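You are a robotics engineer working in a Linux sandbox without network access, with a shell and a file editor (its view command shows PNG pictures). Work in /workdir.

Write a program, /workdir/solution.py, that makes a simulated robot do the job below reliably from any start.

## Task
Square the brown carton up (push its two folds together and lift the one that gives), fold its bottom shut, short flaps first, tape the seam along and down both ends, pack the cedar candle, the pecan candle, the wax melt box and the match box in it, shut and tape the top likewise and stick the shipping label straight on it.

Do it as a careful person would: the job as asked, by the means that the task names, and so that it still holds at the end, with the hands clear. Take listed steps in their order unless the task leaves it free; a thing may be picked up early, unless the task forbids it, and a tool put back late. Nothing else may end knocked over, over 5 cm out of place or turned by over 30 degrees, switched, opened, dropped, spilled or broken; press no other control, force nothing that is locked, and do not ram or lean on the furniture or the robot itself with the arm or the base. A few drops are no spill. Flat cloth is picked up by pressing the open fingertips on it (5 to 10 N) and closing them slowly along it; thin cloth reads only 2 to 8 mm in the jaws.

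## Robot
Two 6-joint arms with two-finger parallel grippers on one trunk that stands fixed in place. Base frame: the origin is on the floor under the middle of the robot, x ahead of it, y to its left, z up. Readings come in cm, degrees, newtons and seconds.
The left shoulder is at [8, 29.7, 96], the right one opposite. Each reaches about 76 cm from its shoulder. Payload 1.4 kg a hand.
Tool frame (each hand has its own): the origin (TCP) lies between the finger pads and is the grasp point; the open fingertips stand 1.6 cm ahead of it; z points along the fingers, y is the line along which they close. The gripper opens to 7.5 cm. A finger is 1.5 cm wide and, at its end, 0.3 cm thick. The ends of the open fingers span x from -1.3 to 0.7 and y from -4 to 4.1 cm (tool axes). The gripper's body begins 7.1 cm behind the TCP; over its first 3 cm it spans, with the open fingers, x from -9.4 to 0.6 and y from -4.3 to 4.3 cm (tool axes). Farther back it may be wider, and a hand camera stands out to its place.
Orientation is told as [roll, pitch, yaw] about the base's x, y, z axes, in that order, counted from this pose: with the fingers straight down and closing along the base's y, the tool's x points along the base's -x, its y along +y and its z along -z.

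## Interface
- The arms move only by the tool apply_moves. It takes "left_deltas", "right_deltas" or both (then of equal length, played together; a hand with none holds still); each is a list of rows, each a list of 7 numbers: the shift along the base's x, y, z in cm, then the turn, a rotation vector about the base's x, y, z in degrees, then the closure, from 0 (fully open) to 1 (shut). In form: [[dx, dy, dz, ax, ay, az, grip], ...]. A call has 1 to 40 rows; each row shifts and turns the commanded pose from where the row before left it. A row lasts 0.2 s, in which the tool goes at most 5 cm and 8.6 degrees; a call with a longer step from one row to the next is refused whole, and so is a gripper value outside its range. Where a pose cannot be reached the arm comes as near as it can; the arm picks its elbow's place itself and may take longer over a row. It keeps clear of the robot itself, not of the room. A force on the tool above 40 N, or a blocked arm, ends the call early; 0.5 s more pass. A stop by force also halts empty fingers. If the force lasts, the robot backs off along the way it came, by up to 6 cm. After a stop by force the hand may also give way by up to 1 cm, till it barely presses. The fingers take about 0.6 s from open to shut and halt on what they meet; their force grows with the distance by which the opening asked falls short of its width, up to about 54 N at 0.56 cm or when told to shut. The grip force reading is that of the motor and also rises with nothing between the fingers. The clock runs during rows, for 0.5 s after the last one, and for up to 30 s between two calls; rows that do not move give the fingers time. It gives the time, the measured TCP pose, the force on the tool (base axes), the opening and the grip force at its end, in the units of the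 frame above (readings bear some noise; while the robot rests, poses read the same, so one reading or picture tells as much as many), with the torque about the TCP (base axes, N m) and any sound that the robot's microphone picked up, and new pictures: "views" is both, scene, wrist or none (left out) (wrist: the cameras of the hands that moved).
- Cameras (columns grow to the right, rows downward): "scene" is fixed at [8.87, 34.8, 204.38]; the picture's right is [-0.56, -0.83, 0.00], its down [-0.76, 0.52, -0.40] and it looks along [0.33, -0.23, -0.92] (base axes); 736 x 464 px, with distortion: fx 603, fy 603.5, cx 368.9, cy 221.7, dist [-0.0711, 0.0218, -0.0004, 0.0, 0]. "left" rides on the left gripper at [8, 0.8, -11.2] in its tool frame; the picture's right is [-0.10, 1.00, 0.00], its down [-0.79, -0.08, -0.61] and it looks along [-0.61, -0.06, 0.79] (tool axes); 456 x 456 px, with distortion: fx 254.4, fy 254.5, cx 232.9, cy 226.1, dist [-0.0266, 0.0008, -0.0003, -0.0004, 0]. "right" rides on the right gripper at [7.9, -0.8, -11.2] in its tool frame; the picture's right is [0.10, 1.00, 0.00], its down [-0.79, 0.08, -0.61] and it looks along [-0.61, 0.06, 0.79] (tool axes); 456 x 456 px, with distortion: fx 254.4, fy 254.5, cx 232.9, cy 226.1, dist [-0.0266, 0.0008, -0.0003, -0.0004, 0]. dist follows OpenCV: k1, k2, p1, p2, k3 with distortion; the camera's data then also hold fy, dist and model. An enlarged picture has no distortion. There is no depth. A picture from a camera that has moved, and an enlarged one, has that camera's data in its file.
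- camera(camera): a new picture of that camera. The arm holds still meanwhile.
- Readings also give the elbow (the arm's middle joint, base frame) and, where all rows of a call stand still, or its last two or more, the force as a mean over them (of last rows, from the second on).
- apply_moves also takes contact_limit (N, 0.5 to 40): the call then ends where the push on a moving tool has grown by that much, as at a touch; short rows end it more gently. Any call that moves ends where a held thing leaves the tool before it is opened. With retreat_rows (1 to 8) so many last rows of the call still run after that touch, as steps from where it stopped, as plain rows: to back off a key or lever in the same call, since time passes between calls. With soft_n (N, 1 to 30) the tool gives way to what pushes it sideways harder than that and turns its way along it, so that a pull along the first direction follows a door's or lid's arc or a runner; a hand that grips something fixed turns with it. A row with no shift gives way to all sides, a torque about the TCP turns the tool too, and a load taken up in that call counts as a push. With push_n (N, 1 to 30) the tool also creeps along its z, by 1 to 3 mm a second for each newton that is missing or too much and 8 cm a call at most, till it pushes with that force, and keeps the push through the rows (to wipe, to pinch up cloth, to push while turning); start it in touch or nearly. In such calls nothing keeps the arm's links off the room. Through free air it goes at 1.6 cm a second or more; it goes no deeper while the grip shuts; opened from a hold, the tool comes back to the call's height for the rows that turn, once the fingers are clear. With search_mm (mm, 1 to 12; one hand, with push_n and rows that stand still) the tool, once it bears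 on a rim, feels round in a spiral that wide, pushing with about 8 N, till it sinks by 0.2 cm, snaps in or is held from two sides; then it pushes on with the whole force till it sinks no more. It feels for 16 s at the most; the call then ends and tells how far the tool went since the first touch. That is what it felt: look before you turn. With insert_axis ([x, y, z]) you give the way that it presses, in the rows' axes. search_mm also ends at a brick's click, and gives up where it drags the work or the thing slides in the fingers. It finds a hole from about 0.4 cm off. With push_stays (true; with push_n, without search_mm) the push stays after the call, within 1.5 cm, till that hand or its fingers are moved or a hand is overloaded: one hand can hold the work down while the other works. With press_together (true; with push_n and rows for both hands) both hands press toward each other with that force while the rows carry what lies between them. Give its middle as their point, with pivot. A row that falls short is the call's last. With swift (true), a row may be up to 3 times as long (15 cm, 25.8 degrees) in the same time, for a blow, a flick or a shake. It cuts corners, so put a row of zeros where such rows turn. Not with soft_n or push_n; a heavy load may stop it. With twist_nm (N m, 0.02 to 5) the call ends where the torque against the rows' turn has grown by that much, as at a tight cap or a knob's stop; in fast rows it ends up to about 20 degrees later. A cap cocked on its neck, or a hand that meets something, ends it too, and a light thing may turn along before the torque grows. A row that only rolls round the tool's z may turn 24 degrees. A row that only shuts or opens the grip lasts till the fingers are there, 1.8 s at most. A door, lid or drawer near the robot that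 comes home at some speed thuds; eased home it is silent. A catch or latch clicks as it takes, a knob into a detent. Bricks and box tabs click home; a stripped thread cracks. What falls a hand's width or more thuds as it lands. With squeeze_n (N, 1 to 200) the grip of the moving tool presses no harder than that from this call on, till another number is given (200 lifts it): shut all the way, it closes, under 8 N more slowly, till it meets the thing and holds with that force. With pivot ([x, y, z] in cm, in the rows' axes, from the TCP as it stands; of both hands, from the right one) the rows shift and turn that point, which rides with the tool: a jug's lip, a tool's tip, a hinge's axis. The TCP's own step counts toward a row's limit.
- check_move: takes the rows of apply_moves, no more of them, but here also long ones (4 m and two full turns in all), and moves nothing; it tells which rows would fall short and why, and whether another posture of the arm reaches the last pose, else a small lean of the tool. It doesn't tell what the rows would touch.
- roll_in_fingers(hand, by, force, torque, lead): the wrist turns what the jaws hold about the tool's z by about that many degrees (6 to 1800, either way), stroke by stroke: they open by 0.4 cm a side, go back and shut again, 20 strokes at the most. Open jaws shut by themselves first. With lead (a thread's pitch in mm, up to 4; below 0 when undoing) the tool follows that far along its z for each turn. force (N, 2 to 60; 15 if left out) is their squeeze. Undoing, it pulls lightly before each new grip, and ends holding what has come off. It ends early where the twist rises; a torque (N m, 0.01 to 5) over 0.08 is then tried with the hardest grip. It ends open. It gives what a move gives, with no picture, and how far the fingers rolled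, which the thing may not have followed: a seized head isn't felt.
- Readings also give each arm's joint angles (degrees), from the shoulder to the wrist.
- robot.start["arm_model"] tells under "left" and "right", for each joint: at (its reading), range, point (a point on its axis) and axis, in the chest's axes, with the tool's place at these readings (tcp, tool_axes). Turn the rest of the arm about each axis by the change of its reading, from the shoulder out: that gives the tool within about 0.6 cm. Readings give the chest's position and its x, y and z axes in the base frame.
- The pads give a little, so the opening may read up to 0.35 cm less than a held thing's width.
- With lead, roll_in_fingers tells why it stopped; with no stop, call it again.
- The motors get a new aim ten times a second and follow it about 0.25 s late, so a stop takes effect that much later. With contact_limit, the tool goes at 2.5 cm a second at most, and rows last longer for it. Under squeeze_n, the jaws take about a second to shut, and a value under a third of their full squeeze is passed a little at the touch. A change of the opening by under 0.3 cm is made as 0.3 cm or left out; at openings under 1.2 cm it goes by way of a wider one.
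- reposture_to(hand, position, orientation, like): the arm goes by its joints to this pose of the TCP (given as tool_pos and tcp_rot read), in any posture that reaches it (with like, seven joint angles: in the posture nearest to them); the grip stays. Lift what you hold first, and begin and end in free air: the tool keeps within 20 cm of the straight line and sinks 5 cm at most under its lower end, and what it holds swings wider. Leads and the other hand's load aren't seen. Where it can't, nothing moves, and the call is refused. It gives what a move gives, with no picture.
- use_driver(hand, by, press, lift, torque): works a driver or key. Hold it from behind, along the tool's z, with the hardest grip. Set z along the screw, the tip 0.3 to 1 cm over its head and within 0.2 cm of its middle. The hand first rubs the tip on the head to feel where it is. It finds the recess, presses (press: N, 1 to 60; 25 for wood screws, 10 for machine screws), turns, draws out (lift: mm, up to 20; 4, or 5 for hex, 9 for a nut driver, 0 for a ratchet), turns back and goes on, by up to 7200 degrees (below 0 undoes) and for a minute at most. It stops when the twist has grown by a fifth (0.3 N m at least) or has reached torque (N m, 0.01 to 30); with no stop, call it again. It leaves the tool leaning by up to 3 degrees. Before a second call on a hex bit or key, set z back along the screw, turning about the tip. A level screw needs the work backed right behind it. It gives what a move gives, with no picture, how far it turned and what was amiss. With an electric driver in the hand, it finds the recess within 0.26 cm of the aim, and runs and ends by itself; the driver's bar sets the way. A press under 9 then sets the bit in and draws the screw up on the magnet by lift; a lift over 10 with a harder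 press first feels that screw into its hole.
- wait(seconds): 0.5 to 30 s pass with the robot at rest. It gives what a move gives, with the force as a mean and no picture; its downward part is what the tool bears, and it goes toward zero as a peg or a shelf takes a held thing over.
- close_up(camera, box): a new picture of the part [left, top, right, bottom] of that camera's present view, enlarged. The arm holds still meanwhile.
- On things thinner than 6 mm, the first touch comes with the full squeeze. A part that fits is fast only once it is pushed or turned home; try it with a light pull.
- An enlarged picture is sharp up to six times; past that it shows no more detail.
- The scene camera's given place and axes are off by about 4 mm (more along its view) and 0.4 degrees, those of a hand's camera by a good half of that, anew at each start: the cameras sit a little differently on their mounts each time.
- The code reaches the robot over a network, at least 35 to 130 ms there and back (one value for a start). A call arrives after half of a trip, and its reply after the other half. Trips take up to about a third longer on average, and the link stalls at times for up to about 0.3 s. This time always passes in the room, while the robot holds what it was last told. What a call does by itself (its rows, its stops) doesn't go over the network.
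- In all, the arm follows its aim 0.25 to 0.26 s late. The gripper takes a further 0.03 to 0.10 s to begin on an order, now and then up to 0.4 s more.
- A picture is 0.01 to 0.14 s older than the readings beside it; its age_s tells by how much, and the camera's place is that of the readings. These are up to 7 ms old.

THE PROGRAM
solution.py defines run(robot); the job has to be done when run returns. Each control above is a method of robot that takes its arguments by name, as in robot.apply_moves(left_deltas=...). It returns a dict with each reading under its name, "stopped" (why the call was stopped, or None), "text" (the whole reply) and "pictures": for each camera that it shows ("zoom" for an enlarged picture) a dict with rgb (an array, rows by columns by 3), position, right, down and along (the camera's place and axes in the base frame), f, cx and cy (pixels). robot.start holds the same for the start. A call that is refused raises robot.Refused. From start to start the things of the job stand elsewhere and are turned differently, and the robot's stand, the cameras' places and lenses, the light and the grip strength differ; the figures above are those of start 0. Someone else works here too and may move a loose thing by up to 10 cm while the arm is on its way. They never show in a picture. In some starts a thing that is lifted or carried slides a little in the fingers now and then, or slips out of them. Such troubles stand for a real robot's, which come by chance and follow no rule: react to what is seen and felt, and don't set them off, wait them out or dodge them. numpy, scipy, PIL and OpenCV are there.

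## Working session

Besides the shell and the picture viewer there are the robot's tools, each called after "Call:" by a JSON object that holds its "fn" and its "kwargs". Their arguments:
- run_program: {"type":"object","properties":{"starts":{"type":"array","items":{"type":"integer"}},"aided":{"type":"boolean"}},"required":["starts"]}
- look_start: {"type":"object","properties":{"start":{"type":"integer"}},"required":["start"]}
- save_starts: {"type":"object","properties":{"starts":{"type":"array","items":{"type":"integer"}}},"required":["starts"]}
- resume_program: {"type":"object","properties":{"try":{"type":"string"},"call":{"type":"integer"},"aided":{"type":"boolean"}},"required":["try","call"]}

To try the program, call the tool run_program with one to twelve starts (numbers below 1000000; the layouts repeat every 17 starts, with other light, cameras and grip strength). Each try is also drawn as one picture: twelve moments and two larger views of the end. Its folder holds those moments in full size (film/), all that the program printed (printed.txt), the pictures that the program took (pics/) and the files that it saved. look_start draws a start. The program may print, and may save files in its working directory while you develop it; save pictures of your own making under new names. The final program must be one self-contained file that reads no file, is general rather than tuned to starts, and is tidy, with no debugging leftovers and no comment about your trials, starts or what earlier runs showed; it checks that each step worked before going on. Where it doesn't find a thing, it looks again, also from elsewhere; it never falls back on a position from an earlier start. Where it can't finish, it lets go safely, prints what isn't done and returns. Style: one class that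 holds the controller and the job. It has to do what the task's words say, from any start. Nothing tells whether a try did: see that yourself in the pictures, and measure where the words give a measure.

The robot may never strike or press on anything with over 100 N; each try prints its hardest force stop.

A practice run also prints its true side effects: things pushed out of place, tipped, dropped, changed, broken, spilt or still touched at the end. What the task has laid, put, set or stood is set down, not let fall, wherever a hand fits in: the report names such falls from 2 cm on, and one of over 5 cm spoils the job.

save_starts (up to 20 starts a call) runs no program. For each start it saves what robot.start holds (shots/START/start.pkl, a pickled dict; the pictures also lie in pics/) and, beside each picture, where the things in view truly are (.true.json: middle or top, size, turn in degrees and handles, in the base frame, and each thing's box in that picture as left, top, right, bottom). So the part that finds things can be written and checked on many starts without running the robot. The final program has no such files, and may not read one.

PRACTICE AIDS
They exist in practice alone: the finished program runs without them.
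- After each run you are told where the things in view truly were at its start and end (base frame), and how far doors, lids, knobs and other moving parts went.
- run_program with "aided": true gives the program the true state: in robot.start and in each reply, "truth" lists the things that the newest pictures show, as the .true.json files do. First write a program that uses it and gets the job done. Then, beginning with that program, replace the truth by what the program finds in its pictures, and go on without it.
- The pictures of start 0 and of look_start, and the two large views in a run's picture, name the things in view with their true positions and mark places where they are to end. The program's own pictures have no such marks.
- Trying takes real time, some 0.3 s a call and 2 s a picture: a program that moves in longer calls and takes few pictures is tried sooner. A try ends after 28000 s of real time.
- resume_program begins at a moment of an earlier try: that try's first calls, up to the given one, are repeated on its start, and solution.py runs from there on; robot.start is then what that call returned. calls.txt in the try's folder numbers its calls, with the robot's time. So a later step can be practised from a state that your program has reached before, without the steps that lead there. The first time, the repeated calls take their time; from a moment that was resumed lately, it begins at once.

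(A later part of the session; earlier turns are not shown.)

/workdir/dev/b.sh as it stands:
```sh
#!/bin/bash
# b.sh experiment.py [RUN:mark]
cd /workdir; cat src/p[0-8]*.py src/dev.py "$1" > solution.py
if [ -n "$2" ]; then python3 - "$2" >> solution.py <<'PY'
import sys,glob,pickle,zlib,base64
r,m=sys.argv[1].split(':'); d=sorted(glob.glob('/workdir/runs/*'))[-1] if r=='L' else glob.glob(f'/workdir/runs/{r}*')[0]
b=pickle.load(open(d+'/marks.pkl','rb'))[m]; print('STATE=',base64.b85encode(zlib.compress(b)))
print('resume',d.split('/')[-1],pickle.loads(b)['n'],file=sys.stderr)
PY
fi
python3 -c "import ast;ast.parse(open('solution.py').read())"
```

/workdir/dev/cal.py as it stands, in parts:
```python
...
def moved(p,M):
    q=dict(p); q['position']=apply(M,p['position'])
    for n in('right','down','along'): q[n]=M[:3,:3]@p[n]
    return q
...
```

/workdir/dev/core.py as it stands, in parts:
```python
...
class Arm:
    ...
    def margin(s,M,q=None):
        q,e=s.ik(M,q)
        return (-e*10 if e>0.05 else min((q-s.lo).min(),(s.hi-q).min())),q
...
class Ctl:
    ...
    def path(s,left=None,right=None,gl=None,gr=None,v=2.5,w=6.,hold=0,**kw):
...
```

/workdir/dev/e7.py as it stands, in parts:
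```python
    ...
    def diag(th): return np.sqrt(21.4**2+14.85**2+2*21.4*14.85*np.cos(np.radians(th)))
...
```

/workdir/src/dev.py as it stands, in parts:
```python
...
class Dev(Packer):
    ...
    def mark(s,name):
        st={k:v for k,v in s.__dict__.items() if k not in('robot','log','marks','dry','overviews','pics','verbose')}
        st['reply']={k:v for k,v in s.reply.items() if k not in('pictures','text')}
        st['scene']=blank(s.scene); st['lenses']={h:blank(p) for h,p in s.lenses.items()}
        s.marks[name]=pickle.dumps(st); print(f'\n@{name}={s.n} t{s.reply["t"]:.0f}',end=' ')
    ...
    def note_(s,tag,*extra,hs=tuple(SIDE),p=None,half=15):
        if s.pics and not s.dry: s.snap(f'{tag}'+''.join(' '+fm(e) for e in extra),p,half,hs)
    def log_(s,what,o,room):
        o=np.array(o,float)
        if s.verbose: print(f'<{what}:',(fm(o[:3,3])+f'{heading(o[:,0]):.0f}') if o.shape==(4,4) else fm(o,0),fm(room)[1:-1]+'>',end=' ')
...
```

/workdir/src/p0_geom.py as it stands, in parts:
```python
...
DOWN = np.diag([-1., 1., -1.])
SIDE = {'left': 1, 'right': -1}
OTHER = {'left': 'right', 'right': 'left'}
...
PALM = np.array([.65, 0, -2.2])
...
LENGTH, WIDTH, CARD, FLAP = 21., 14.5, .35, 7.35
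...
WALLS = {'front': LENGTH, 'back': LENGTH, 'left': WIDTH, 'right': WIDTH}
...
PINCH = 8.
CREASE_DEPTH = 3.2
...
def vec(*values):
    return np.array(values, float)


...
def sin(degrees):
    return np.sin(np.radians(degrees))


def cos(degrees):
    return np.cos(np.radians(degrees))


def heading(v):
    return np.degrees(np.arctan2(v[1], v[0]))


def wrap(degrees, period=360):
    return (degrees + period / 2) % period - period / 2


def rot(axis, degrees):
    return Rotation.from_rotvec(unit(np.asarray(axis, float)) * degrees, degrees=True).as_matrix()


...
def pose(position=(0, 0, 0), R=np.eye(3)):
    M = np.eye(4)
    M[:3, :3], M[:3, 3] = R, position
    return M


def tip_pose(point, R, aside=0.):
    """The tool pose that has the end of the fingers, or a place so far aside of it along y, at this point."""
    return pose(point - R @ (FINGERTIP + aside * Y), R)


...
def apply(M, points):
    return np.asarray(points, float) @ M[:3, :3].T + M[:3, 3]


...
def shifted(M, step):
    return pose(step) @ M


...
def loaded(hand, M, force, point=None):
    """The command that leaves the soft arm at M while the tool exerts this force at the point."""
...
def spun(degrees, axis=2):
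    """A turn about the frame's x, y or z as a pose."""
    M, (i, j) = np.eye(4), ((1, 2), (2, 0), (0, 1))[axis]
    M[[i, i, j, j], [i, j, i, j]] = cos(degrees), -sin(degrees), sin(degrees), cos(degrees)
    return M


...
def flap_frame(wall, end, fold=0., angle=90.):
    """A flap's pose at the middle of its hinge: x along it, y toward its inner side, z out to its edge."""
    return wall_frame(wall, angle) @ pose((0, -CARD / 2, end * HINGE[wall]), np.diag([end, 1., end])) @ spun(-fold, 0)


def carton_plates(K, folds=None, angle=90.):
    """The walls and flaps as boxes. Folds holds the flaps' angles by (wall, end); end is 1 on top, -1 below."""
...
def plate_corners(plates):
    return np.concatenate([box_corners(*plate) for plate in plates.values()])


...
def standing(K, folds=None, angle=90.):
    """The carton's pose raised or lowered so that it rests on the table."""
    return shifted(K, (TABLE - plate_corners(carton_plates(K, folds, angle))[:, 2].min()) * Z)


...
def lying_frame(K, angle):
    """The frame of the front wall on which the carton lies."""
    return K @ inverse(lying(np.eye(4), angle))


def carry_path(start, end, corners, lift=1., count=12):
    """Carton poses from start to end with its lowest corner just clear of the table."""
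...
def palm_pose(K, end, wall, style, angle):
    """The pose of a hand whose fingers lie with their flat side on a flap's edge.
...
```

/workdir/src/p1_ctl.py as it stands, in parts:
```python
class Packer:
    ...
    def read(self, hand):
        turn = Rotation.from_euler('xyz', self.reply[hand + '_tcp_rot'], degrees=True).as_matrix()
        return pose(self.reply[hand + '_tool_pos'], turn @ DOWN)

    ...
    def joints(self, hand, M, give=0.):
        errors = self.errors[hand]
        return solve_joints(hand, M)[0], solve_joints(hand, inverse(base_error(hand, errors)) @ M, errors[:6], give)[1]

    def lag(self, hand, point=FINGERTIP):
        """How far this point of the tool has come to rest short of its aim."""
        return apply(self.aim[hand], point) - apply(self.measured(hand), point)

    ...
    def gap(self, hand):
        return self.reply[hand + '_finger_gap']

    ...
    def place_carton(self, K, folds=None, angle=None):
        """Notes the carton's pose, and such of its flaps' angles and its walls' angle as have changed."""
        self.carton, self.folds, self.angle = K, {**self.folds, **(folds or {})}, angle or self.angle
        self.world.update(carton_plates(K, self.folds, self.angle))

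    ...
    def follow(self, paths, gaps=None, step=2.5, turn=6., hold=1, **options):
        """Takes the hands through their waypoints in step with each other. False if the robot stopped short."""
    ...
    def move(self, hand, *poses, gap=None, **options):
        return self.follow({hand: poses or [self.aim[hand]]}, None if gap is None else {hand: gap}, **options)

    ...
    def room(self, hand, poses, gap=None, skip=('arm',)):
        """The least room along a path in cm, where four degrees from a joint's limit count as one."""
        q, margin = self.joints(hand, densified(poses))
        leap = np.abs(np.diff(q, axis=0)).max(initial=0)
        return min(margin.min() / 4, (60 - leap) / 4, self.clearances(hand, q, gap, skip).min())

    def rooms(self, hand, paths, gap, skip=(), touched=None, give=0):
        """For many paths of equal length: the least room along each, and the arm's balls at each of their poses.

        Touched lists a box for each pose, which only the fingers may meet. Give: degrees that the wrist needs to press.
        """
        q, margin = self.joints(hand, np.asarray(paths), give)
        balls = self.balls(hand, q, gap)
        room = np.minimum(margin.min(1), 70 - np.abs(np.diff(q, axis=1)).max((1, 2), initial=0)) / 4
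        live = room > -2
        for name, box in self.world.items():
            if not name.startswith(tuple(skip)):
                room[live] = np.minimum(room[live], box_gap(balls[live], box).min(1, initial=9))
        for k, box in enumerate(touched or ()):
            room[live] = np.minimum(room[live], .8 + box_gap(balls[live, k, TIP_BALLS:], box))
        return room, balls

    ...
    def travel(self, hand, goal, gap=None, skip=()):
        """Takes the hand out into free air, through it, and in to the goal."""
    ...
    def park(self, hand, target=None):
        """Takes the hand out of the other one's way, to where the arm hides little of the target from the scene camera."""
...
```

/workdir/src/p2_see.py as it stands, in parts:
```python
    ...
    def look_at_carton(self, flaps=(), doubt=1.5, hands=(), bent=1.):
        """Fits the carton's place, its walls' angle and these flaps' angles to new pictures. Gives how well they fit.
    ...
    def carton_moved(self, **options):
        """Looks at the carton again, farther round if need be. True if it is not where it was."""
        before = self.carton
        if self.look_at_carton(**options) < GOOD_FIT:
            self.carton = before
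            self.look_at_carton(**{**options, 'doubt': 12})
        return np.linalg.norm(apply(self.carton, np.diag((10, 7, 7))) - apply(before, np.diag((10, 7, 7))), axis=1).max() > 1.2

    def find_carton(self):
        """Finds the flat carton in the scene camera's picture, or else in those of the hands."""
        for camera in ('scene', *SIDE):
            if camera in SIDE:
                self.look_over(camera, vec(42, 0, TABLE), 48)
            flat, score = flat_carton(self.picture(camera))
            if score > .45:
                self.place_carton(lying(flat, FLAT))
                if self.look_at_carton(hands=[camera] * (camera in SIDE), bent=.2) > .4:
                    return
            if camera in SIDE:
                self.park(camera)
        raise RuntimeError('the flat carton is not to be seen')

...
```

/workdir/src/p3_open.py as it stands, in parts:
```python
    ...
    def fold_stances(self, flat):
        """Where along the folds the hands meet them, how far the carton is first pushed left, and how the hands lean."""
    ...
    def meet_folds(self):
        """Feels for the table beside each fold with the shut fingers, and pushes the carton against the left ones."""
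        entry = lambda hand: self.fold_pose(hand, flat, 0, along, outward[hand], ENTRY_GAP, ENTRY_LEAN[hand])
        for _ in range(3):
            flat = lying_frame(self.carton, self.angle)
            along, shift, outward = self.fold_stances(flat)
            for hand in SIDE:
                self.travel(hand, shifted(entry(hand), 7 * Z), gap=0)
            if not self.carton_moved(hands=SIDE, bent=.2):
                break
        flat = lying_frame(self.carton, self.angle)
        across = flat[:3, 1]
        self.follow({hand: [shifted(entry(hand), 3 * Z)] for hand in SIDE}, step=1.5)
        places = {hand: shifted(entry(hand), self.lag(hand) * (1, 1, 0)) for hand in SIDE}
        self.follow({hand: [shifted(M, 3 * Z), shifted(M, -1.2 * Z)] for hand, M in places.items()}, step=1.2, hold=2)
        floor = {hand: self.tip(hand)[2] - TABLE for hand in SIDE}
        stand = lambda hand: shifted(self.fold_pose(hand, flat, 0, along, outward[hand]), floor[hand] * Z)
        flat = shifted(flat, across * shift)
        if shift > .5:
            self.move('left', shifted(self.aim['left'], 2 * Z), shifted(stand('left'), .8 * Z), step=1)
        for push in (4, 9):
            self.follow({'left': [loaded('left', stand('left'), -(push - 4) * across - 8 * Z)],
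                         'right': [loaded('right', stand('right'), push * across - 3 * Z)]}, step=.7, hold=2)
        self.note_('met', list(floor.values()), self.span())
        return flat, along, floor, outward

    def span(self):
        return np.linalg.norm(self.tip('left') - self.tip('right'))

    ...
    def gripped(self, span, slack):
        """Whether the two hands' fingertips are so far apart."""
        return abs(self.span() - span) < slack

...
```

```bash
cd /workdir && python3 - <<'EOF'
import re
p='src/p2_see.py'; s=open(p).read()
s=s.replace('''    def find_carton(self):''','''    def till_still(self, **options):
        """Yields anew for as long as the carton is afterwards found to have been moved."""
        for _ in range(4):
            yield
            if not self.carton_moved(**options):
                return
        raise RuntimeError('the carton does not stay in its place')

    def find_carton(self):''')
open(p,'w').write(s)
p='src/p3_open.py'; s=open(p).read()
s=s.replace('''        for _ in range(3):
            flat = lying_frame(self.carton, self.angle)
            along, shift, outward = self.fold_stances(flat)
            for hand in SIDE:
                self.travel(hand, shifted(entry(hand), 7 * Z), gap=0)
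            if not self.carton_moved(hands=SIDE, bent=.2):
                break
''','''        for _ in self.till_still(hands=SIDE, bent=.2):
            flat = lying_frame(self.carton, self.angle)
            along, shift, outward = self.fold_stances(flat)
            for hand in SIDE:
                self.travel(hand, shifted(entry(hand), 7 * Z), gap=0)
''')
open(p,'w').write(s)
EOF
cat > src/p4_turn.py <<'EOF'

    # ---- turning the carton

    def pinch_pose(self, hand, K, grip, lean, swing, standoff=0.):
        """The pose of a shut hand whose fingertips meet a short wall at the grip (y, z in the carton's frame)."""
        side = SIDE[hand]
        R = rot(Z, heading(K[:3, 0]) - 90) @ rot(Y, -swing) @ rot(X, -side * lean) @ DOWN
        return tip_pose(apply(K, (side * (LENGTH / 2 + CARD + .2 + standoff), *grip)), R)

    def pinch_path(self, hand, way, grip, style):
        """The hand's poses along the carton's way. Style: its lean off the wall, its swing at first and at last."""
        lean, first, last = style
        return [self.pinch_pose(hand, K, grip, lean, swing) for K, swing in zip(way, np.linspace(first, last, len(way)))]

    def pinch_style(self, hand, way, grip):
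        """The most room that the hand has along the carton's way, and the style that gives it and helps the turn."""
        styles = np.array(list(itertools.product((32, 40, 50), *[range(-30, 61, 15)] * 2)))
        ends = lambda style: [self.pinch_pose(hand, K, grip, style[0], swing, 3) for K, swing in zip(way[[0, -1]], style[1:])]
        paths = [[first, *self.pinch_path(hand, way, grip, style), last] for style in styles for first, last in [ends(style)]]
        room = np.minimum(self.rooms(hand, paths, 0, ['carton'], give=5)[0], 2)
        turn = wrap(np.diff([heading((K[2, 2], K[2, 1])) for K in way])).sum()
        score = room - .008 * np.abs(styles[:, 1] - styles[:, 2] - turn) - .02 * np.abs(styles[:, 0] - 40)
        return room[score.argmax()], styles[score.argmax()]

    def carry(self, goal, grip, lift=1.):
        """Takes the carton between two fingertips, on which it can turn, and sets it down at the goal."""
        corners = plate_corners(carton_plates(np.eye(4), self.folds))
        off = lambda hand, K, end, standoff: self.pinch_pose(hand, K, grip, style[hand][0], style[hand][end], standoff)
        for _ in self.till_still():
            found = {hand: self.pinch_style(hand, carry_path(self.carton, goal, corners, lift, 5), grip) for hand in SIDE}
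            style = {hand: found[hand][1] for hand in SIDE}
            self.log_('pinch', list(style.values()), [found[hand][0] for hand in SIDE])
            if min(room for room, _ in found.values()) < -1.5:
                raise RuntimeError('no room to hold the carton')
            for hand in SIDE:
                self.travel(hand, off(hand, self.carton, 1, 3), gap=0)
        K = self.carton
        way = carry_path(K, goal, corners, lift)
        self.follow({hand: [off(hand, K, 1, 1)] for hand in SIDE}, step=1)
        lags = {hand: self.lag(hand) - K[:3, 0] * (self.lag(hand) @ K[:3, 0]) for hand in SIDE}
        paths = {hand: [loaded(hand, shifted(M, lags[hand]), -SIDE[hand] * PINCH * at[:3, 0])
                        for at, M in zip(way, self.pinch_path(hand, way, grip, style[hand]))] for hand in SIDE}
        self.follow({hand: [shifted(off(hand, K, 1, 0), lags[hand]), paths[hand][0]] for hand in SIDE}, step=.8, hold=2)
        self.note_('held', self.span())
        if self.gripped(LENGTH + 1.1, 1.2):
            for part in (slice(1, 4), slice(4, 7), slice(7, 10), slice(10, 12)):
                self.follow({hand: path[part] for hand, path in paths.items()}, step=1, turn=3, hold=1)
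                self.note_(part.stop)
            self.follow({hand: [shifted(path[-1], -.4 * Z)] for hand, path in paths.items()}, step=.5, hold=2)
            self.note_('down')
            self.follow({hand: [off(hand, goal, 2, 3.5)] for hand in SIDE}, step=.8)
            self.place_carton(goal)
        else:
            self.follow({hand: [off(hand, K, 1, 3.5)] for hand in SIDE}, step=.8)
EOF
cat > dev/f3.py <<'EOF'
def experiment(c):
    c.pics=True
    goal=standing(pose((47,-3,0),rot(Z,42)@np.diag([1.,-1,-1])))
    c.carry(goal,(0,-3))
    c.look_at_carton(doubt=4,bent=3); c.mark('up')
EOF
dev/b.sh dev/f3.py 055:open && python3 dev/dry.py 5 -v | cut -c1-600
```

```text
<pinch: [32 60 60 40 60 -30] 2.0 2.0> 
@up=79 t127 73:l:carton left=-0.6 r:carton right=-0.4 l:carton left -1=-1.1 r:carton right -1=-0.8 l:carton back -1=-0.7 l:carton back=-0.0 r:carton back -1=0.3 | 74:l:carton back=-0.6 l:carton back -1=-0.6 l:carton left=-0.5 l:carton left -1=-1.1 r:carton back -1=-0.8 r:carton right=-0.3 r:carton right -1=-1.1 r:carton back=-0.6 | 77:l:carton back=0.2 | 78:l:carton back=-0.2 l:carton left=0.4 | 79:l:carton back=-0.2 l:carton back 1=0.0 l:carton left=0.2 l:carton left 1=0.4 r:carton back -1=-0.1 (13 calls)resume 055_start5 66
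```

Call:
{"fn": "resume_program", "kwargs": {"try": "055_start5", "call": 66, "aided": true}}

```text
start 5: the program ran to its end; ended at 165 s after 21 calls; force stops 0; side effects: none; picture: runs/056_start5/film.png
truly, at the start (base frame, cm): brown carton middle [46.2, 3.0, 76.2], turned -92.0 degrees; cedar candle middle [62.0, 29.4, 78.3], turned -91.0 degrees; brown carton inside top [41.7, 3.2, 83.6], turned -92.0 degrees; pecan candle middle [54.0, 20.6, 78.3], turned -91.0 degrees; wax melt box middle [62.0, 20.4, 77.8], turned -91.0 degrees; match box middle [54.0, 29.7, 77.5], turned -91.0 degrees; shipping label middle [49.3, -35.9, 83.5], turned -118.0 degrees; brown carton back bottom flap middle [36.8, -11.1, 77.1], turned to 0.0 degrees (shut 90.0, open 0.0); brown carton back wall middle [45.6, -11.5, 77.1], turned to 178.0 degrees (shut 90.0, open 0.0); brown carton front bottom flap middle [37.5, 3.4, 76.2], turned to 0.0 degrees (shut 90.0, open 0.0); brown carton left bottom flap middle [38.0, 6.6, 76.8], turned to 0.0 degrees (shut 90.0, open 0.0); brown carton left wall middle [46.3, 6.3, 76.8], turned to 2.0 degrees (shut 90.0, open 0.0); brown carton back top flap middle [54.3, -11.8, 77.1], turned to 0.0 degrees (shut 90.0, open 0.0); brown carton front top flap middle [55.0, 2.6, 76.2], turned to 0.0 degrees (shut 90.0, open 0.0); brown carton left top flap middle [54.7, 5.9, 76.8], turned to 0.0 degrees (shut 90.0, open 0.0); teal t-shirt middle [49.1, 63.9, 79.1], its own corners (two of the hem, then the upper outer ends) [[45.9, 62.8, 76.9], [48.5, 62.2, 76.1], [54.9, 55.3, 76.1], [46.4, 73.9, 76.2]], the middle of its top edge [53.4, 65.6, 76.2], 21% lying open
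truly, at the end (base frame, cm): brown carton middle [41.0, 1.7, 88.4], turned -135.0 degrees; cedar candle middle [62.0, 29.4, 78.3], turned -91.0 degrees; brown carton inside top [46.3, -3.6, 92.9], turned -135.0 degrees; pecan candle middle [54.0, 20.6, 78.3], turned -91.0 degrees; wax melt box middle [62.0, 20.4, 77.8], turned -91.0 degrees; match box middle [54.0, 29.7, 77.5], turned -91.0 degrees; shipping label middle [49.3, -35.9, 83.5], turned -118.0 degrees; brown carton right wall middle [38.2, -11.5, 88.4], turned to 85.2 degrees (shut 90.0, open 0.0); brown carton right bottom flap middle [38.2, -11.5, 96.8], turned to -0.0 degrees (shut 90.0, open 0.0); brown carton left bottom flap middle [53.4, 3.4, 96.8], turned to 1.4 degrees (shut 90.0, open 0.0); brown carton left wall middle [53.4, 3.5, 88.4], turned to 85.2 degrees (shut 90.0, open 0.0); brown carton right top flap middle [38.2, -11.5, 80.0], turned to -0.0 degrees (shut 90.0, open 0.0); brown carton left top flap middle [53.4, 3.5, 80.0], turned to -0.0 degrees (shut 90.0, open 0.0); brown carton back wall middle [50.6, -9.7, 88.4], turned to 94.8 degrees (shut 90.0, open 0.0); brown carton back bottom flap middle [50.6, -9.7, 97.2], turned to -0.0 degrees (shut 90.0, open 0.0); brown carton front bottom flap middle [41.0, 1.7, 97.2], turned to 0.1 degrees (shut 90.0, open 0.0)
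truly, parts that move: brown carton back bottom flap turns from 90 (shut) to 0 (open) degrees: 0 at the start, 0 to 0 on the way, -0 at the end; brown carton back wall turns from 90 (shut) to 0 (open) degrees: 178 at the start, 45 to 178 on the way, 94.8 at the end; brown carton front bottom flap turns from 90 (shut) to 0 (open) degrees: 0 at the start, 0 to 0.1 on the way, 0.1 at the end; brown carton left bottom flap turns from 90 (shut) to 0 (open) degrees: 0 at the start, 0 to 1.7 on the way, 1.4 at the end; brown carton left wall turns from 90 (shut) to 0 (open) degrees: 2 at the start, 2 to 135 on the way, 85.2 at the end; brown carton back top flap turns from 90 (shut) to 0 (open) degrees: 0 at the start, 0 to 0 on the way, -0 at the end; brown carton front top flap turns from 90 (shut) to 0 (open) degrees: 0 at the start, 0 to 0 on the way, 0 at the end; brown carton left top flap turns from 90 (shut) to 0 (open) degrees: 0 at the start, 0 to 0 on the way, -0 at the end
<pinch: [32 60 60 40 60 -30] 2.0 2.0> #72 saw q0.59/1  err[0.7 0.5 0.0]1,0 | w88 K[46.4 -8.7 83.6] x92
#75 held [21.3] |l [43.3 2.2 84.0] F[-2 7 1] |r [44.3 -19.1 83.6] F[0 -7 1] w87 K[46.4 -8.8 83.6] x92
#77 4 |l [44.5 4.3 90.2] F[1 5 -1] |r [42.5 -16.9 89.9] F[-1 -7 -2] w84 K[45.8 -7.1 88.8] x85 tilt[-0.01 0.95 -0.33]
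#79 7 |l [48.7 4.8 95.8] F[-1 7 0] |r [40.9 -15.0 93.4] F[-4 -7 -2] w85 K[46.0 -6.0 91.8] x69 tilt[0.09 0.58 -0.81]
#81 10 |l [52.6 4.7 95.1] F[1 6 -1] |r [39.9 -12.6 93.8] F[-4 -6 0] w84 K[46.1 -4.6 91.0] x55 tilt[0.03 0.19 -0.98]
#83 12 |l [54.9 3.9 92.2] F[2 5 2] |r [39.0 -10.7 91.5] F[-5 -6 2] w85 K[46.3 -3.7 88.4] x44
#85 down |l [55.1 3.8 92.2] F[3 6 2] |r [39.1 -10.6 91.5] F[-6 -6 3] w85 K[46.4 -3.7 88.4] x44
#87 saw q0.57/1  err[0.7 0.4 0.0]0,-0 | w85 K[45.8 -4.0 88.4] x45

@up=87 t165
```

```bash
cd /workdir && grep -n "crease(" dev/*.py | head; for r in runs/04[0-9]* runs/05[0-1]*; do if grep -q pinched $r/printed.txt; then echo $r; cut -c1-170 $r/printed.txt | head -30; fi; done | head -70
```

```text
dev/e16.py:4:    c.place_carton(K,folds); c.travel('left',pose((25,35,105),rpy(0,-10,0))); c.crease(K,-1,'right',0,hold=6); K=c.K(); c.mark('creased')
dev/e18.py:6:    for g in (2.0,1.3): c.crease(c.K(),-1,'right',g)
dev/e18.py:8:    c.crease(c.K(),-1,'left',2.0,hold=70)
dev/e18.py:9:    c.crease(c.K(),-1,'left',1.0)
runs/040_start5
<right: [-3 -15 0] 0.6> #102 astride |l [25.6 35.1 103.5] F[2 0 1] g6.0 |r [41.2 -11.2 89.5] F[0 1 2] g6.0 lb=92 rb=128 w=87 K[45.6 -2.1 88.4] x82/0.00 z[0.00 0.00 -1.00]
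#104 pinched |l [25.6 35.1 103.5] F[1 -1 1] g6.0 |r [40.8 -12.0 88.8] F[0 0 2] g0.8 lb=91 rb=172 w=88 K[45.0 -1.3 88.4] x86/-0.00 z[0.00 0.00 -1.00]
#107 creased |l [25.6 35.1 103.5] F[1 0 1] g6.0 |r [41.9 -10.7 100.3] F[-3 -2 -2] g6.0 lb=91 rb=94 w=87 K[44.7 -2.4 88.4] x88/-0.00 z[0.00 0.00 -1.00]
@creased=107 <fold: [2 45 15 30 0 -2 -25 15 30 180] 0.6> #112 26.18181818181818 |l [38.1 -3.7 96.8] F[-8 1 0] |r [51.0 -5.1 97.8] F[9 0 2] bb=28 fb=9 lb=91 rb=92 w=87 K[4
#114 61.090909090909086 |l [41.5 -2.8 94.1] F[-1 0 1] |r [46.0 -5.6 94.7] F[0 0 0] bb=25 fb=2 ft=-2 lb=91 rb=92 w=87 K[50.1 -4.3 88.4] x71/-0.00 z[0.00 0.00 -1.00]
#116 96.0 |l [40.3 -2.3 89.5] F[-2 1 0] |r [48.0 -5.7 93.2] F[-6 -2 5] bb=29 lb=91 rb=92 w=89 K[54.1 -5.1 88.7] x70/-0.00 z[0.04 0.01 -1.00]
@bent=116 #118 48.0 |l [41.2 -4.4 97.0] F[4 -1 0] |r [49.0 -4.5 97.3] F[5 1 0] bb=26 lb=91 rb=92 w=89 K[53.3 -4.7 88.4] x67/-0.00 z[0.00 0.00 -1.00]
#120 off |l [38.0 -1.6 101.3] F[1 -1 0] |r [47.5 -7.2 101.7] F[0 -1 -1] bb=26 lb=91 rb=92 w=89 K[53.3 -4.7 88.4] x67/-0.00 z[0.00 0.00 -1.00]
@long=120 #122 look |l [38.0 -1.6 101.3] F[2 -1 0] |r [25.8 -35.0 96.1] F[2 0 1] bb=26 lb=91 rb=92 w=89 K[53.3 -4.7 88.4] x67/-0.00 z[0.00 0.00 -1.00]
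<lay the gun down: [37.0 49.8 78.9]-43 2.4>   #129 STOP stopped in row 8 (left hand): the held thing left the tool; the commanded pose is now the measured one []
#142 gun |l [32.5 47.2 83.9] F[0 0 -6] g2.2 |r [25.8 -34.9 96.2] F[0 1 0] rb=92 w=89 K[53.3 -4.7 88.4] x68/-0.00 z[0.00 0.00 -1.00] gun[35.9 46.6 84.6]y-32t1
@gun=142 
```

```bash
cd /workdir && ls runs | tail -18 | tr '\n' ' '; for r in runs/04[3-9]* runs/05[0-1]*; do echo "== $r"; cut -c1-150 $r/printed.txt | sed -e 's/|l [^|]*|/|/' | head -12; done | head -90
```

```text
039_start5 040_start5 041_start5 042_start5 043_start5 044_start5 045_start5 046_start5 047_start5 048_start5 049_start5 050_start5 051_start5 053_start22 053_start5 054_start5 055_start5 056_start5 == runs/043_start5
<fold: [0 45 30 15 90 0 -25 15 30 90] 0.8> #117 0 [-0.6 -0.9] [0.1 -0.2] |r [53.7 -2.8 98.8] F[4 2 3] bb=2 lb=91 rb=94 w
#119 10 [-1.0 -2.2] [0.1 -0.4] |r [52.1 -2.7 98.5] F[7 1 4] bb=13 fb=9 lb=91 rb=94 w=87 K[44.7 -2.4 88.4] x88
#121 20 [-1.2 -4.9] [0.2 -0.8] |r [50.5 -2.7 97.8] F[7 0 4] bb=29 bt=3 fb=15 lb=91 rb=92 w=87 K[45.0 -2.5 88.4] x88
#123 30 [-1.9 -4.4] [-1.0 -1.0] |r [51.0 -3.1 97.5] F[8 2 2] bb=33 bt=2 fb=11 lb=91 rb=92 w=87 K[46.0 -2.6 88.4] x84
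#125 42 [-2.4 -2.8] [-1.0 -1.0] |r [50.6 -3.3 97.4] F[2 -1 0] bb=36 fb=8 lb=91 rb=92 w=87 K[46.0 -2.8 88.4] x83
#127 54 [-2.4 -0.2] [-1.0 -1.0] |r [50.4 -3.4 97.1] F[3 0 4] bb=39 bt=3 fb=8 lb=91 rb=92 w=87 K[46.1 -2.8 88.4] x83
#129 66 [-5.9 -0.6] [-1.0 -1.0] |r [48.9 -3.2 95.4] F[0 -2 4] bb=64 bt=3 fb=4 lb=91 rb=92 w=87 K[46.1 -2.8 88.4] x83
#131 78 [-8.8 -0.6] [-1.0 -1.0] |r [49.1 -3.2 94.7] F[-1 -1 4] bb=74 bt=6 fb=4 lb=91 rb=92 w=88 K[46.6 -2.9 88.4] x83
#133 90 [-8.8 -0.9] [-1.0 -1.0] |r [49.9 -3.3 93.8] F[-2 -1 3] bb=85 bt=7 fb=4 lb=91 rb=92 w=87 K[47.4 -3.0 88.6] x84/0.
#135 95 [-8.8 -1.5] [-1.0 -1.0] |r [50.2 -3.3 93.5] F[-3 -3 2] bb=89 bt=6 fb=4 lb=91 rb=92 w=87 K[47.9 -2.9 88.5] x84
@bent=135 #138 off |r [49.1 -5.0 102.3] F[1 0 -1] bb=46 fb=4 lb=91 rb=92 w=87 K[47.9 -2.7 88.4] x85
@long=138 
== runs/044_start5
<fold: [0 45 30 15 90 0 -25 15 30 90] 0.8> #117 0 [-0.5 -0.1 -0.2 0.2] |r [53.9 -2.7 98.8] F[4 1 1] bb=2 fb=2 lb=91 rb=9
#119 12 [-1.9 -0.3 -0.7 0.5] |r [51.8 -2.8 98.5] F[4 0 1] bb=15 fb=7 lb=91 rb=92 w=87 K[44.7 -2.5 88.4] x88
#121 24 [-3.0 -0.5 -0.5 0.4] |r [50.6 -2.8 98.1] F[8 2 4] bb=26 fb=7 lb=91 rb=92 w=87 K[44.7 -2.5 88.4] x88
#123 36 [-2.2 -0.7 0.4 0.3] |r [50.3 -2.8 97.9] F[7 0 4] bb=29 fb=7 lb=91 rb=92 w=87 K[44.7 -2.5 88.4] x88
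#125 48 [-1.2 -0.7 0.5 0.1] |r [49.4 -2.9 97.5] F[1 -2 1] bb=34 fb=8 lb=91 rb=92 w=87 K[44.6 -2.6 88.4] x87
#127 60 [1.4 -0.8 1.3 0.3] |r [49.2 -2.9 97.4] F[-1 -2 5] bb=35 fb=8 lb=91 rb=92 w=87 K[44.6 -2.6 88.4] x87
#129 60 [1.4 -0.6 0.0 -0.3] |r [48.1 -2.9 96.6] F[2 0 6] bb=49 fb=8 lb=91 rb=92 w=87 K[44.6 -2.6 88.4] x87
#131 72 [-0.8 -0.5 -1.1 -0.3] |r [47.1 -2.9 94.6] F[0 -1 3] bb=76 fb=6 lb=91 rb=92 w=87 K[44.7 -2.6 88.4] x87
#133 84 [-1.0 -0.5 -0.1 0.0] |r [47.2 -2.9 94.4] F[0 0 5] bb=79 fb=2 lb=91 rb=92 w=87 K[44.7 -2.6 88.4] x87
#135 95 [-1.1 -0.6 0.0 0.2] |r [47.2 -2.9 93.6] F[-4 -1 3] bb=90 bt=2 lb=91 rb=92 w=87 K[44.8 -2.6 88.4] x87
#138 0 [-0.3 -0.3 -0.1 0.6] |r [47.0 -2.9 93.3] F[-3 -2 12] bb=90 bt=2 lb=91 rb=92 w=87 K[44.9 -2.6 88.4] x87
#140 12 [-0.6 -0.4 -0.2 0.2] |r [46.6 -2.9 93.3] F[2 -1 11] bb=90 bt=2 fb=9 lb=91 rb=92 w=87 K[44.8 -2.6 88.4] x87
== runs/045_start5
<fold: [0 10 25 15 135 35 0 -20 10 45 315 37] 0.9> #115 0 [-0.6 -0.6] |r [54.3 -2.9 97.8] F[6 1 2] bb=3 fb=2 lb=91 rb=92 
#117 11 [-1.7 -1.9] |r [52.4 -3.3 97.5] F[7 0 2] bb=14 fb=13 lb=91 rb=92 w=90 K[44.4 -2.6 88.4] x80
#119 23 [-2.3 -2.3] |r [51.3 -3.4 97.3] F[8 -2 2] bb=21 fb=22 lb=91 rb=92 w=91 K[44.4 -2.6 88.4] x76
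#121 35 [-0.4 -1.7] |r [50.8 -3.7 97.3] F[3 -2 0] bb=22 fb=22 lb=91 rb=92 w=90 K[44.3 -2.7 88.4] x74
#123 47 [0.4 0.4] |r [50.7 -3.8 97.3] F[2 -3 1] bb=22 fb=41 lb=91 rb=92 w=90 K[44.3 -2.8 88.4] x74
#125 59 [0.1 3.7] |r [50.4 -3.8 97.2] F[3 -3 4] bb=23 fb=62 ft=2 lb=91 rb=92 w=90 K[44.2 -2.7 88.4] x74
#127 71 [-1.3 4.6] |r [50.8 -4.0 95.1] F[1 -5 6] bb=18 bt=-4 fb=83 ft=6 lb=91 rb=92 w=90 K[43.6 -2.5 88.4] x74
#129 83 [-2.1 3.2] |r [50.9 -4.3 93.6] F[2 -1 6] bb=15 bt=-4 fb=90 ft=7 lb=91 rb=92 w=90 K[43.4 -2.5 88.4] x74
#131 95 [-2.0 2.5] |r [51.1 -4.3 93.6] F[1 -2 8] bb=15 bt=-2 fb=90 ft=6 lb=91 rb=92 w=90 K[43.7 -2.5 88.4] x74
@bent=131 #134 off |r [50.3 -6.1 100.9] F[0 0 -1] bb=10 fb=49 lb=91 rb=92 w=87 K[42.5 -2.3 88.4] x77
@long=134 
== runs/046_start5
<right: [0 -40 -20 0 270 51] 1.0> #114 0 [10.5 -0.3] |r [54.1 -4.7 99.1] F[1 1 12] lb=91 rb=94 w=87 K[44.8 -2.4 88.
#116 14 [9.8 -0.2] |r [52.4 -4.2 99.2] F[4 0 11] bb=8 lb=91 rb=92 w=89 K[44.3 -2.2 88.4] x88
#118 28 [9.3 0.3] |r [51.2 -4.4 99.0] F[5 2 9] bb=14 bt=-3 lb=91 rb=92 w=88 K[43.8 -2.2 88.4] x89
#120 42 [10.0 -1.7] |r [48.0 -4.3 96.9] F[1 0 8] bb=48 lb=91 rb=92 w=88 K[44.3 -2.2 88.4] x89
#122 56 [5.8 -0.4] |r [47.9 -4.4 96.7] F[0 -2 4] bb=51 lb=91 rb=92 w=88 K[44.2 -2.2 88.4] x89
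#124 70 [4.9 0.8] |r [47.9 -3.6 96.6] F[-1 -4 4] bb=50 lb=91 rb=92 w=90 K[44.2 -1.9 88.4] x89
#126 70 [7.0 0.1] |r [47.5 -3.6 96.0] F[1 -1 6] bb=57 ft=2 lb=91 rb=92 w=90 K[44.2 -1.9 88.4] x89
#128 84 [7.3 -0.4] |r [46.8 -3.8 94.3] F[2 2 6] bb=78 ft=2 lb=91 rb=92 w=90 K[44.2 -1.9 88.4] x89
#130 95 [6.3 -0.2] |r [46.7 -3.8 93.5] F[-1 1 5] bb=86 ft=2 lb=91 rb=92 w=90 K[44.2 -1.9 88.4] x89
#132 off |r [49.3 -4.6 98.3] F[0 0 -2] bb=43 lb=91 rb=92 w=87 K[44.2 -2.1 88.4] x89
<right: [0 0 40 -45 180 53] 0.7> #138 0 [10.5 -1.2] |r [35.6 -0.7 98.6] F[0 -2 10] bb=43 fb=5 lb=91 rb=92 w=87 K[44.
#140 14 [7.6 -1.1] |r [37.1 -0.3 98.7] F[-4 -1 4] bb=43 fb=7 ft=-2 lb=91 rb=92 w=87 K[45.5 -1.7 88.4] x89
== runs/047_start5
<left: [0 0 20 45 180 53] 0.8> #114 10 |r [24.9 -40.4 99.5] F[2 0 2] g6.0 fb=22 lb=91 rb=92 w=87 K[44.9 -2.4 88.4] x88
#116 30 |r [24.9 -40.4 99.5] F[1 -1 2] g6.0 fb=52 lb=91 rb=92 w=87 K[45.6 -2.4 88.4] x88
#118 60 |r [24.9 -40.4 99.5] F[1 0 0] g6.0 fb=50 ft=-3 lb=91 rb=92 w=88 K[47.4 -2.6 88.4] x88
#120 95 |r [24.9 -40.4 99.5] F[1 0 2] g6.0 fb=48 ft=-5 lb=91 rb=92 w=92 K[48.4 -3.0 88.4] x85
#122 off |r [24.9 -40.4 99.5] F[2 0 1] g6.0 fb=26 lb=91 rb=92 w=92 K[49.8 -3.4 88.4] x83
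<right: [0 -50 -10 30 30 57] 0.9> #128 10 |r [58.0 -3.2 98.5] F[2 0 17] bb=8 fb=26 lb=91 rb=92 w=90 K[49.6 -3.0 88.4] x83
#130 30 |r [52.0 -3.0 92.6] F[0 0 7] bb=90 fb=25 ft=4 lb=91 rb=92 w=88 K[49.6 -3.2 88.4] x83
#132 60 |r [51.3 -3.2 92.8] F[0 0 5] bb=90 fb=25 ft=4 lb=91 rb=92 w=87 K[49.0 -3.3 88.4] x83
#134 95 |r [51.8 -3.1 93.1] F[-5 -4 9] bb=90 bt=4 fb=25 lb=91 rb=92 w=87 K[49.6 -3.3 88.4] x83
#136 off |r [55.1 -2.3 99.2] F[2 1 0] bb=52 bt=2 fb=25 lb=91 rb=92 w=88 K[50.2 -2.6 88.4] x84
@long=136 <lay the gun down: [37.0 49.8 78.9]-43 2.4> #158 gun |r [25.1 -40.4 99.4] F[0 0 -1] rb=92 w=88 K[50.3 -2.
@gun=158 
== runs/048_start5
#160 look |r [25.1 -40.4 99.4] F[0 0 -1] rb=92 w=88 K[50.3 -2.6 88.5] x84 gun[39.3 48.5 82.0]y-48t14
<right: [6 50 5 12 -20] -0.2> #165 25 |r [47.4 -6.0 97.1] F[1 1 7] bb=52 fb=50 lb=91 rb=92 w=88 K[48.6 -2.4 88.8] x
#167 39 |r [49.1 -6.2 96.3] F[1 0 8] bb=52 fb=55 lb=91 rb=92 w=88 K[49.3 -2.5 88.4] x84 gun[39.2 48.5 82.0]y-48t14
#169 54 |r [50.1 -6.3 94.7] F[0 0 4] bb=52 fb=70 lb=91 rb=92 w=88 K[49.3 -2.5 88.4] x84 gun[39.2 48.5 82.0]y-48t14
#171 69 |r [50.4 -6.3 92.1] F[-1 -1 5] bb=52 fb=90 lb=91 rb=92 w=88 K[49.3 -2.5 88.4] x84 gun[39.2 48.5 82.0]y-48t1
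#173 84 |r [51.2 -6.1 92.1] F[-4 -2 9] bb=52 fb=90 lb=91 rb=92 w=87 K[50.1 -2.4 88.4] x84 gun[39.2 48.5 82.0]y-48t1
#175 off |r [49.7 -5.3 101.8] F[2 0 0] bb=52 fb=50 lb=91 rb=92 w=87 K[50.9 -2.1 88.4] x85 gun[39.2 48.5 82.0]y-48t1
@long=175 <hold: [30 180] 1.5> #180 h3 |r [50.6 -9.3 96.0] F[-1 -1 3] g7.5 bb=55 fb=60 lb=91 rb=92 w=87 K[50.8 -2.1
#182 h1 |r [50.5 -9.5 93.4] F[2 -1 12] g5.0 bb=87 fb=90 lb=91 rb=92 w=87 K[51.0 -2.2 88.4] x85 gun[39.2 48.5 82.0]y
#184 h0 |r [50.0 -9.5 93.2] F[1 0 21] g3.1 bb=89 fb=90 ft=-2 lb=91 rb=92 w=87 K[51.3 -2.2 88.4] x85 gun[39.1 48.5 
@held=184 #187 over roller[1.6 -0.4 6.1] |r [50.0 -9.5 93.3] F[0 -2 21] g3.1 bb=89 fb=90 ft=-2 lb=91 rb=92 w=87 K[5
[]
== runs/049_start5
188 over roller [3.7 -8.4 6.3] lean -26 side -9 yaw -10 F [2 0 -6] gap 2.16 [2 -18 4] [] 
191 near roller [2.6 -0.3 3.9] lean -25 side -1 yaw 0 F [1 -1 -4] gap 2.16 [2 -18 3] [] 
194 touch roller [2.9 0.0 1.2] lean -24 side 0 yaw -0 F [2 0 5] gap 2.16 [2 -18 3] [] 
197 press roller [2.8 0.4 1.2] lean -25 side 0 yaw -0 F [1 0 10] gap 2.16 [2 -20 1] [] 
200 go roller [3.8 0.9 1.1] lean -27 side 0 yaw 2 F [2 -2 10] gap 2.16 [0 -20 1] [] 
203 low roller [4.4 0.4 1.2] lean -66 side -1 yaw -0 F [0 -1 0] gap 2.16 [0 -19 1] [] 
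206 go roller [7.0 0.7 1.2] lean -67 side -0 yaw -0 F [-3 -2 0] gap 2.16 [1 -19 1] [] 
209 up roller [7.3 -0.2 6.4] lean -53 side -1 yaw -1 F [-1 0 -5] gap 2.16 [1 -19 1] [] 
== runs/050_start5
188 over roller [3.7 -8.4 6.3] lean -26 side -9 yaw -10 F [0 -2 -6] [2 -18 4] bb=89 fb=90 ft=-2 lb=91 rb=92 w=87 K[51.4 -2.1 88.4] x85 
190 near roller [3.3 0.1 3.6] lean -40 side 0 yaw -1 F [-1 -3 -3] [2 -17 3] bb=89 fb=90 ft=-2 lb=91 rb=92 w=87 K[51.4 -2.1 88.4] x85 
194 go roller [10.3 -0.1 1.2] lean -55 side 0 yaw -1 F [-1 0 2] [1 -16 1] bb=90 fb=90 ft=-2 lb=91 rb=92 w=87 K[51.4 -2.1 88.4] x85 
```

```bash
cd /workdir && cat > src/p5_fold.py <<'EOF'

    # ---- folding the flaps

    def folding_styles(self, flap, angles):
        """For each hand: how much room it has to take this flap through these angles, and in which style."""
        (wall, end), K = flap, self.carton
        half, name = WALLS[wall] / 2 - 2, f'carton {wall} {end}'
        styles = np.array(list(itertools.product(np.linspace(-half, half, 7), range(0, 360, 10), (0, 5, 10), (5, 12, 20), (-20, 0, 20))))
        styles = styles[np.abs(cos(styles[:, 1])) > .45]
        paths = np.stack([palm_pose(K, end, wall, styles, angle) for angle in (angles[0], *angles)], 1)
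        paths[:, 0, 2, 3] += 3
        touched = [carton_plates(K, {flap: angle})[name] for angle in (angles[0], *angles)]
        cost = np.abs(styles - (0, 0, 3, 8, 0)) @ (.04, 0, .03, .02, .01) + .6 * sin(styles[:, 1]) ** 2
        scores = {hand: np.minimum(self.rooms(hand, paths, 0, [name], touched, 6)[0], 1.2) - cost for hand in SIDE}
        return {hand: (score.max(), styles[score.argmax()]) for hand, score in scores.items()}

    def fold(self, flap):
        """Lays the fingers flat on a flap's edge and strokes it over, pressing so that the carton stays in place."""
        wall, end = flap
        angles = np.linspace(self.folds.get(flap, 0), 84, 6)
        palm = lambda angle: palm_pose(self.carton, end, wall, style, angle)
        for _ in self.till_still():
            found = self.folding_styles(flap, angles)
            hand = max(SIDE, key=lambda hand: found[hand][0])
            room, style = found[hand]
            self.log_(f'fold {wall} {hand}', style, [found[hand][0] for hand in SIDE])
            if room < -2:
                raise RuntimeError(f'no room to fold the {wall} flap')
            self.park(OTHER[hand], self.carton[:3, 3])
            self.travel(hand, shifted(palm(angles[0]), 3 * Z), gap=0)
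        inward = (self.carton @ flap_frame(wall, end))[:3, 1]
        self.move(hand, shifted(palm(angles[0]), 1.3 * Z), step=1)
        offset = self.lag(hand) * (.7, .7, 0)
        for angle in angles:
            push = WALLS[wall] / LENGTH * np.interp(angle, [0, 20, 60], [13, 14, 9])
            slant = np.interp(angle, [0, 20, 45, 85], [5, 15, 15, 0])
            at = shifted(palm(angle), offset)
            self.move(hand, loaded(hand, at, push * (inward * sin(slant) - Z * cos(slant)), apply(at, PALM)), step=.6, turn=3)
            self.note_(int(angle), hs=[hand])
        self.move(hand, palm(70), palm(55), shifted(palm(40), 2 * Z), step=1.2)
        self.place_carton(self.carton, {flap: 46})

    def creasing_pose(self, flap, style, depth, middle):
        """The pose of a hand astride a wall. Style: the place along the wall, the lean along it, the roll."""
        along, lean, roll = style
        return self.carton @ flap_frame(*flap) @ tip_pose(vec(along, middle, -depth), rot(Y, lean) @ DOWN @ rot(Z, roll))

    def crease(self, flap):
        """Pinches a half-folded flap against the inside of its wall, so that it springs back no farther than level."""
        styles = np.array(list(itertools.product(np.arange(-4, 5), np.arange(-35, 36, 5), (0, 180))))
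        stages = (-8, .8), (-5.5, .8), (-1, 1.6), (CREASE_DEPTH, 1.6), (CREASE_DEPTH, .4)
        for _ in self.till_still():
            paths = [[self.creasing_pose(flap, style, *stage) for stage in stages] for style in styles]
            scores = {hand: np.minimum(self.rooms(hand, paths, 4, ('carton left', 'carton right'))[0], 2)
                      - np.abs(styles) @ (.03, .01, 0) for hand in SIDE}
            hand = max(SIDE, key=lambda hand: scores[hand].max() + .3 * SIDE[hand] * np.sign(paths[0][0][1, 3] - self.carton[1, 3]))
            style = styles[scores[hand].argmax()]
            self.log_(f'crease {hand}', style, [scores[hand].max() for hand in SIDE])
            self.park(OTHER[hand], self.carton[:3, 3])
            self.travel(hand, self.creasing_pose(flap, style, *stages[0]), gap=6)
        above, near, level, down, pinched = (self.creasing_pose(flap, style, *stage) for stage in stages)
        self.move(hand, near, step=1.5)
        lag = self.lag(hand)
        self.move(hand, *(loaded(hand, shifted(M, lag), -5 * Z) for M in (level, down)), step=.8)
        self.note_('astride', hs=[hand])
        for _ in range(3):
            if self.move(hand, loaded(hand, shifted(pinched, lag), -5 * Z), gap=0, step=.3, hold=5, squeeze_n=25):
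                break
        self.note_('pinched', hs=[hand])
        creased = .55 < self.gap(hand) < 1.6
        self.move(hand, shifted(down, lag), gap=6, step=.4)
        self.move(hand, above, step=1.5)
        if creased:
            self.place_carton(self.carton, {flap: 92})
EOF
cat > dev/f4.py <<'EOF'
def experiment(c):
    c.pics=True
    for w in ('left','right'):
        f=(w,-1); c.fold(f); c.look_at_carton([f],doubt=3); c.mark('fold'+w)
        c.crease(f); c.look_at_carton(doubt=3); c.mark('crease'+w)
    for w in ('front','back'):
        f=(w,-1); c.fold(f); c.look_at_carton([f],doubt=3); c.mark('fold'+w)
EOF
dev/b.sh dev/f4.py 056:up && time python3 dev/dry.py 5 -v | cut -c1-300
```

```text
<fold left left: [-4 150 5 20 0] 0.6 0.6> 
@foldleft=98 t165 <crease left: [1 35 180] -0.2 -37.1> 
@creaseleft=106 t165 <fold right right: [0 0 5 12 0] 0.2 1.1> 
@foldright=117 t165 <crease right: [2 -30 0] -0.2 -0.6> 92:l:carton left -1=-0.8 l:carton front=-0.3 l:carton front -1=0.3 l:carton left=0.3 | 93:l:carton front=-0.3 l:carton front -1=0.1 l:carton left=-0.3 l:carton left -1=-0.7 | 94:l:carton front=-0.2 l:carton front -1=-0.2 l:carton left=-0.2 l:caresume 056_start5 87
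Traceback (most recent call last):
  File "/workdir/dev/dry.py", line 43, in <module>
    with contextlib.redirect_stdout(sys.stdout if '-v' in sys.argv else io.StringIO()): ns['run'](d)
                                                                                        ~~~~~~~~~^^^
  File "<string>", line 1559, in run
  File "<string>", line 1584, in experiment
  File "<string>", line 1410, in crease
  File "<string>", line 870, in travel
RuntimeError: the right hand cannot reach its next place

real	0m11.495s
user	0m10.403s
sys	0m1.108s
```

```bash
cd /workdir && python3 - <<'EOF'
p='src/p1_ctl.py'; s=open(p).read()
s=s.replace('''        return min(margin.min() / 4, (60 - leap) / 4,''','''        return min(margin.min() / 4, margin.min() - 3, (60 - leap) / 4,''')
s=s.replace('''        room = np.minimum(margin.min(1), 70 - np.abs(np.diff(q, axis=1)).max((1, 2), initial=0)) / 4
''','''        room = np.minimum(margin.min(1), 70 - np.abs(np.diff(q, axis=1)).max((1, 2), initial=0)) / 4
        room = np.minimum(room, self.joints(hand, np.asarray(paths))[1].min(1) - 3)
''')
open(p,'w').write(s)
p='src/p5_fold.py'; s=open(p).read()
s=s.replace('''        """The pose of a hand astride a wall. Style: the place along the wall, the lean along it, the roll."""
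        along, lean, roll = style
        return self.carton @ flap_frame(*flap) @ tip_pose(vec(along, middle, -depth), rot(Y, lean) @ DOWN @ rot(Z, roll))''',
'''        """The pose of a hand astride a wall. Style: the place along the wall, the lean along it and at first across it, the roll."""
        along, lean, across, roll = style
        R = spun(across * np.interp(depth, [-8, CREASE_DEPTH], [1, .15]), 0) @ spun(lean, 1) @ pose(R=DOWN) @ spun(roll)
        return self.carton @ flap_frame(*flap) @ tip_pose(vec(along, middle, -depth), R[:3, :3])''')
s=s.replace("np.arange(-35, 36, 5), (0, 180))))","np.arange(-35, 36, 7), (-25, -12, 0, 12, 25), (0, 180))))").replace("np.arange(-4, 5)","np.arange(-4, 5)")
s=s.replace("(.03, .01, 0) for","(.03, .01, .01, 0) for")
open(p,'w').write(s)
EOF
dev/b.sh dev/f4.py 056:up && time python3 dev/dry.py 5 -v | cut -c1-200
```

```text
<fold left left: [-4 150 5 20 0] 0.6 0.6> 
@foldleft=98 t165 <crease left: [1 35 0 180] -0.2 -82.2> 
@creaseleft=106 t165 <fold right right: [0 0 5 12 0] 0.2 1.1> 
@foldright=117 t165 <crease right: [-4 0 12 0] -0.2 1.2> 
@creaseright=125 t165 <fold front left: [0 350 5 12 0] 0.4 0.2> 
@foldfront=136 t165 <fold back right: [3 320 10 20 0] -1.4 -0.8> 
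@foldback=148 t165 92:l:carton left -1=-0.8 l:carton front=-0.3 l:carton front -1=0.3 l:carton left=0.3 | 93:l:carton front=-0.3 l:carton front -1=0.1 l:carton left=-0.3 l:carton left -1=-0.7 | 94:l:cresume 056_start5 87

real	0m22.061s
user	0m20.038s
sys	0m2.060s
```

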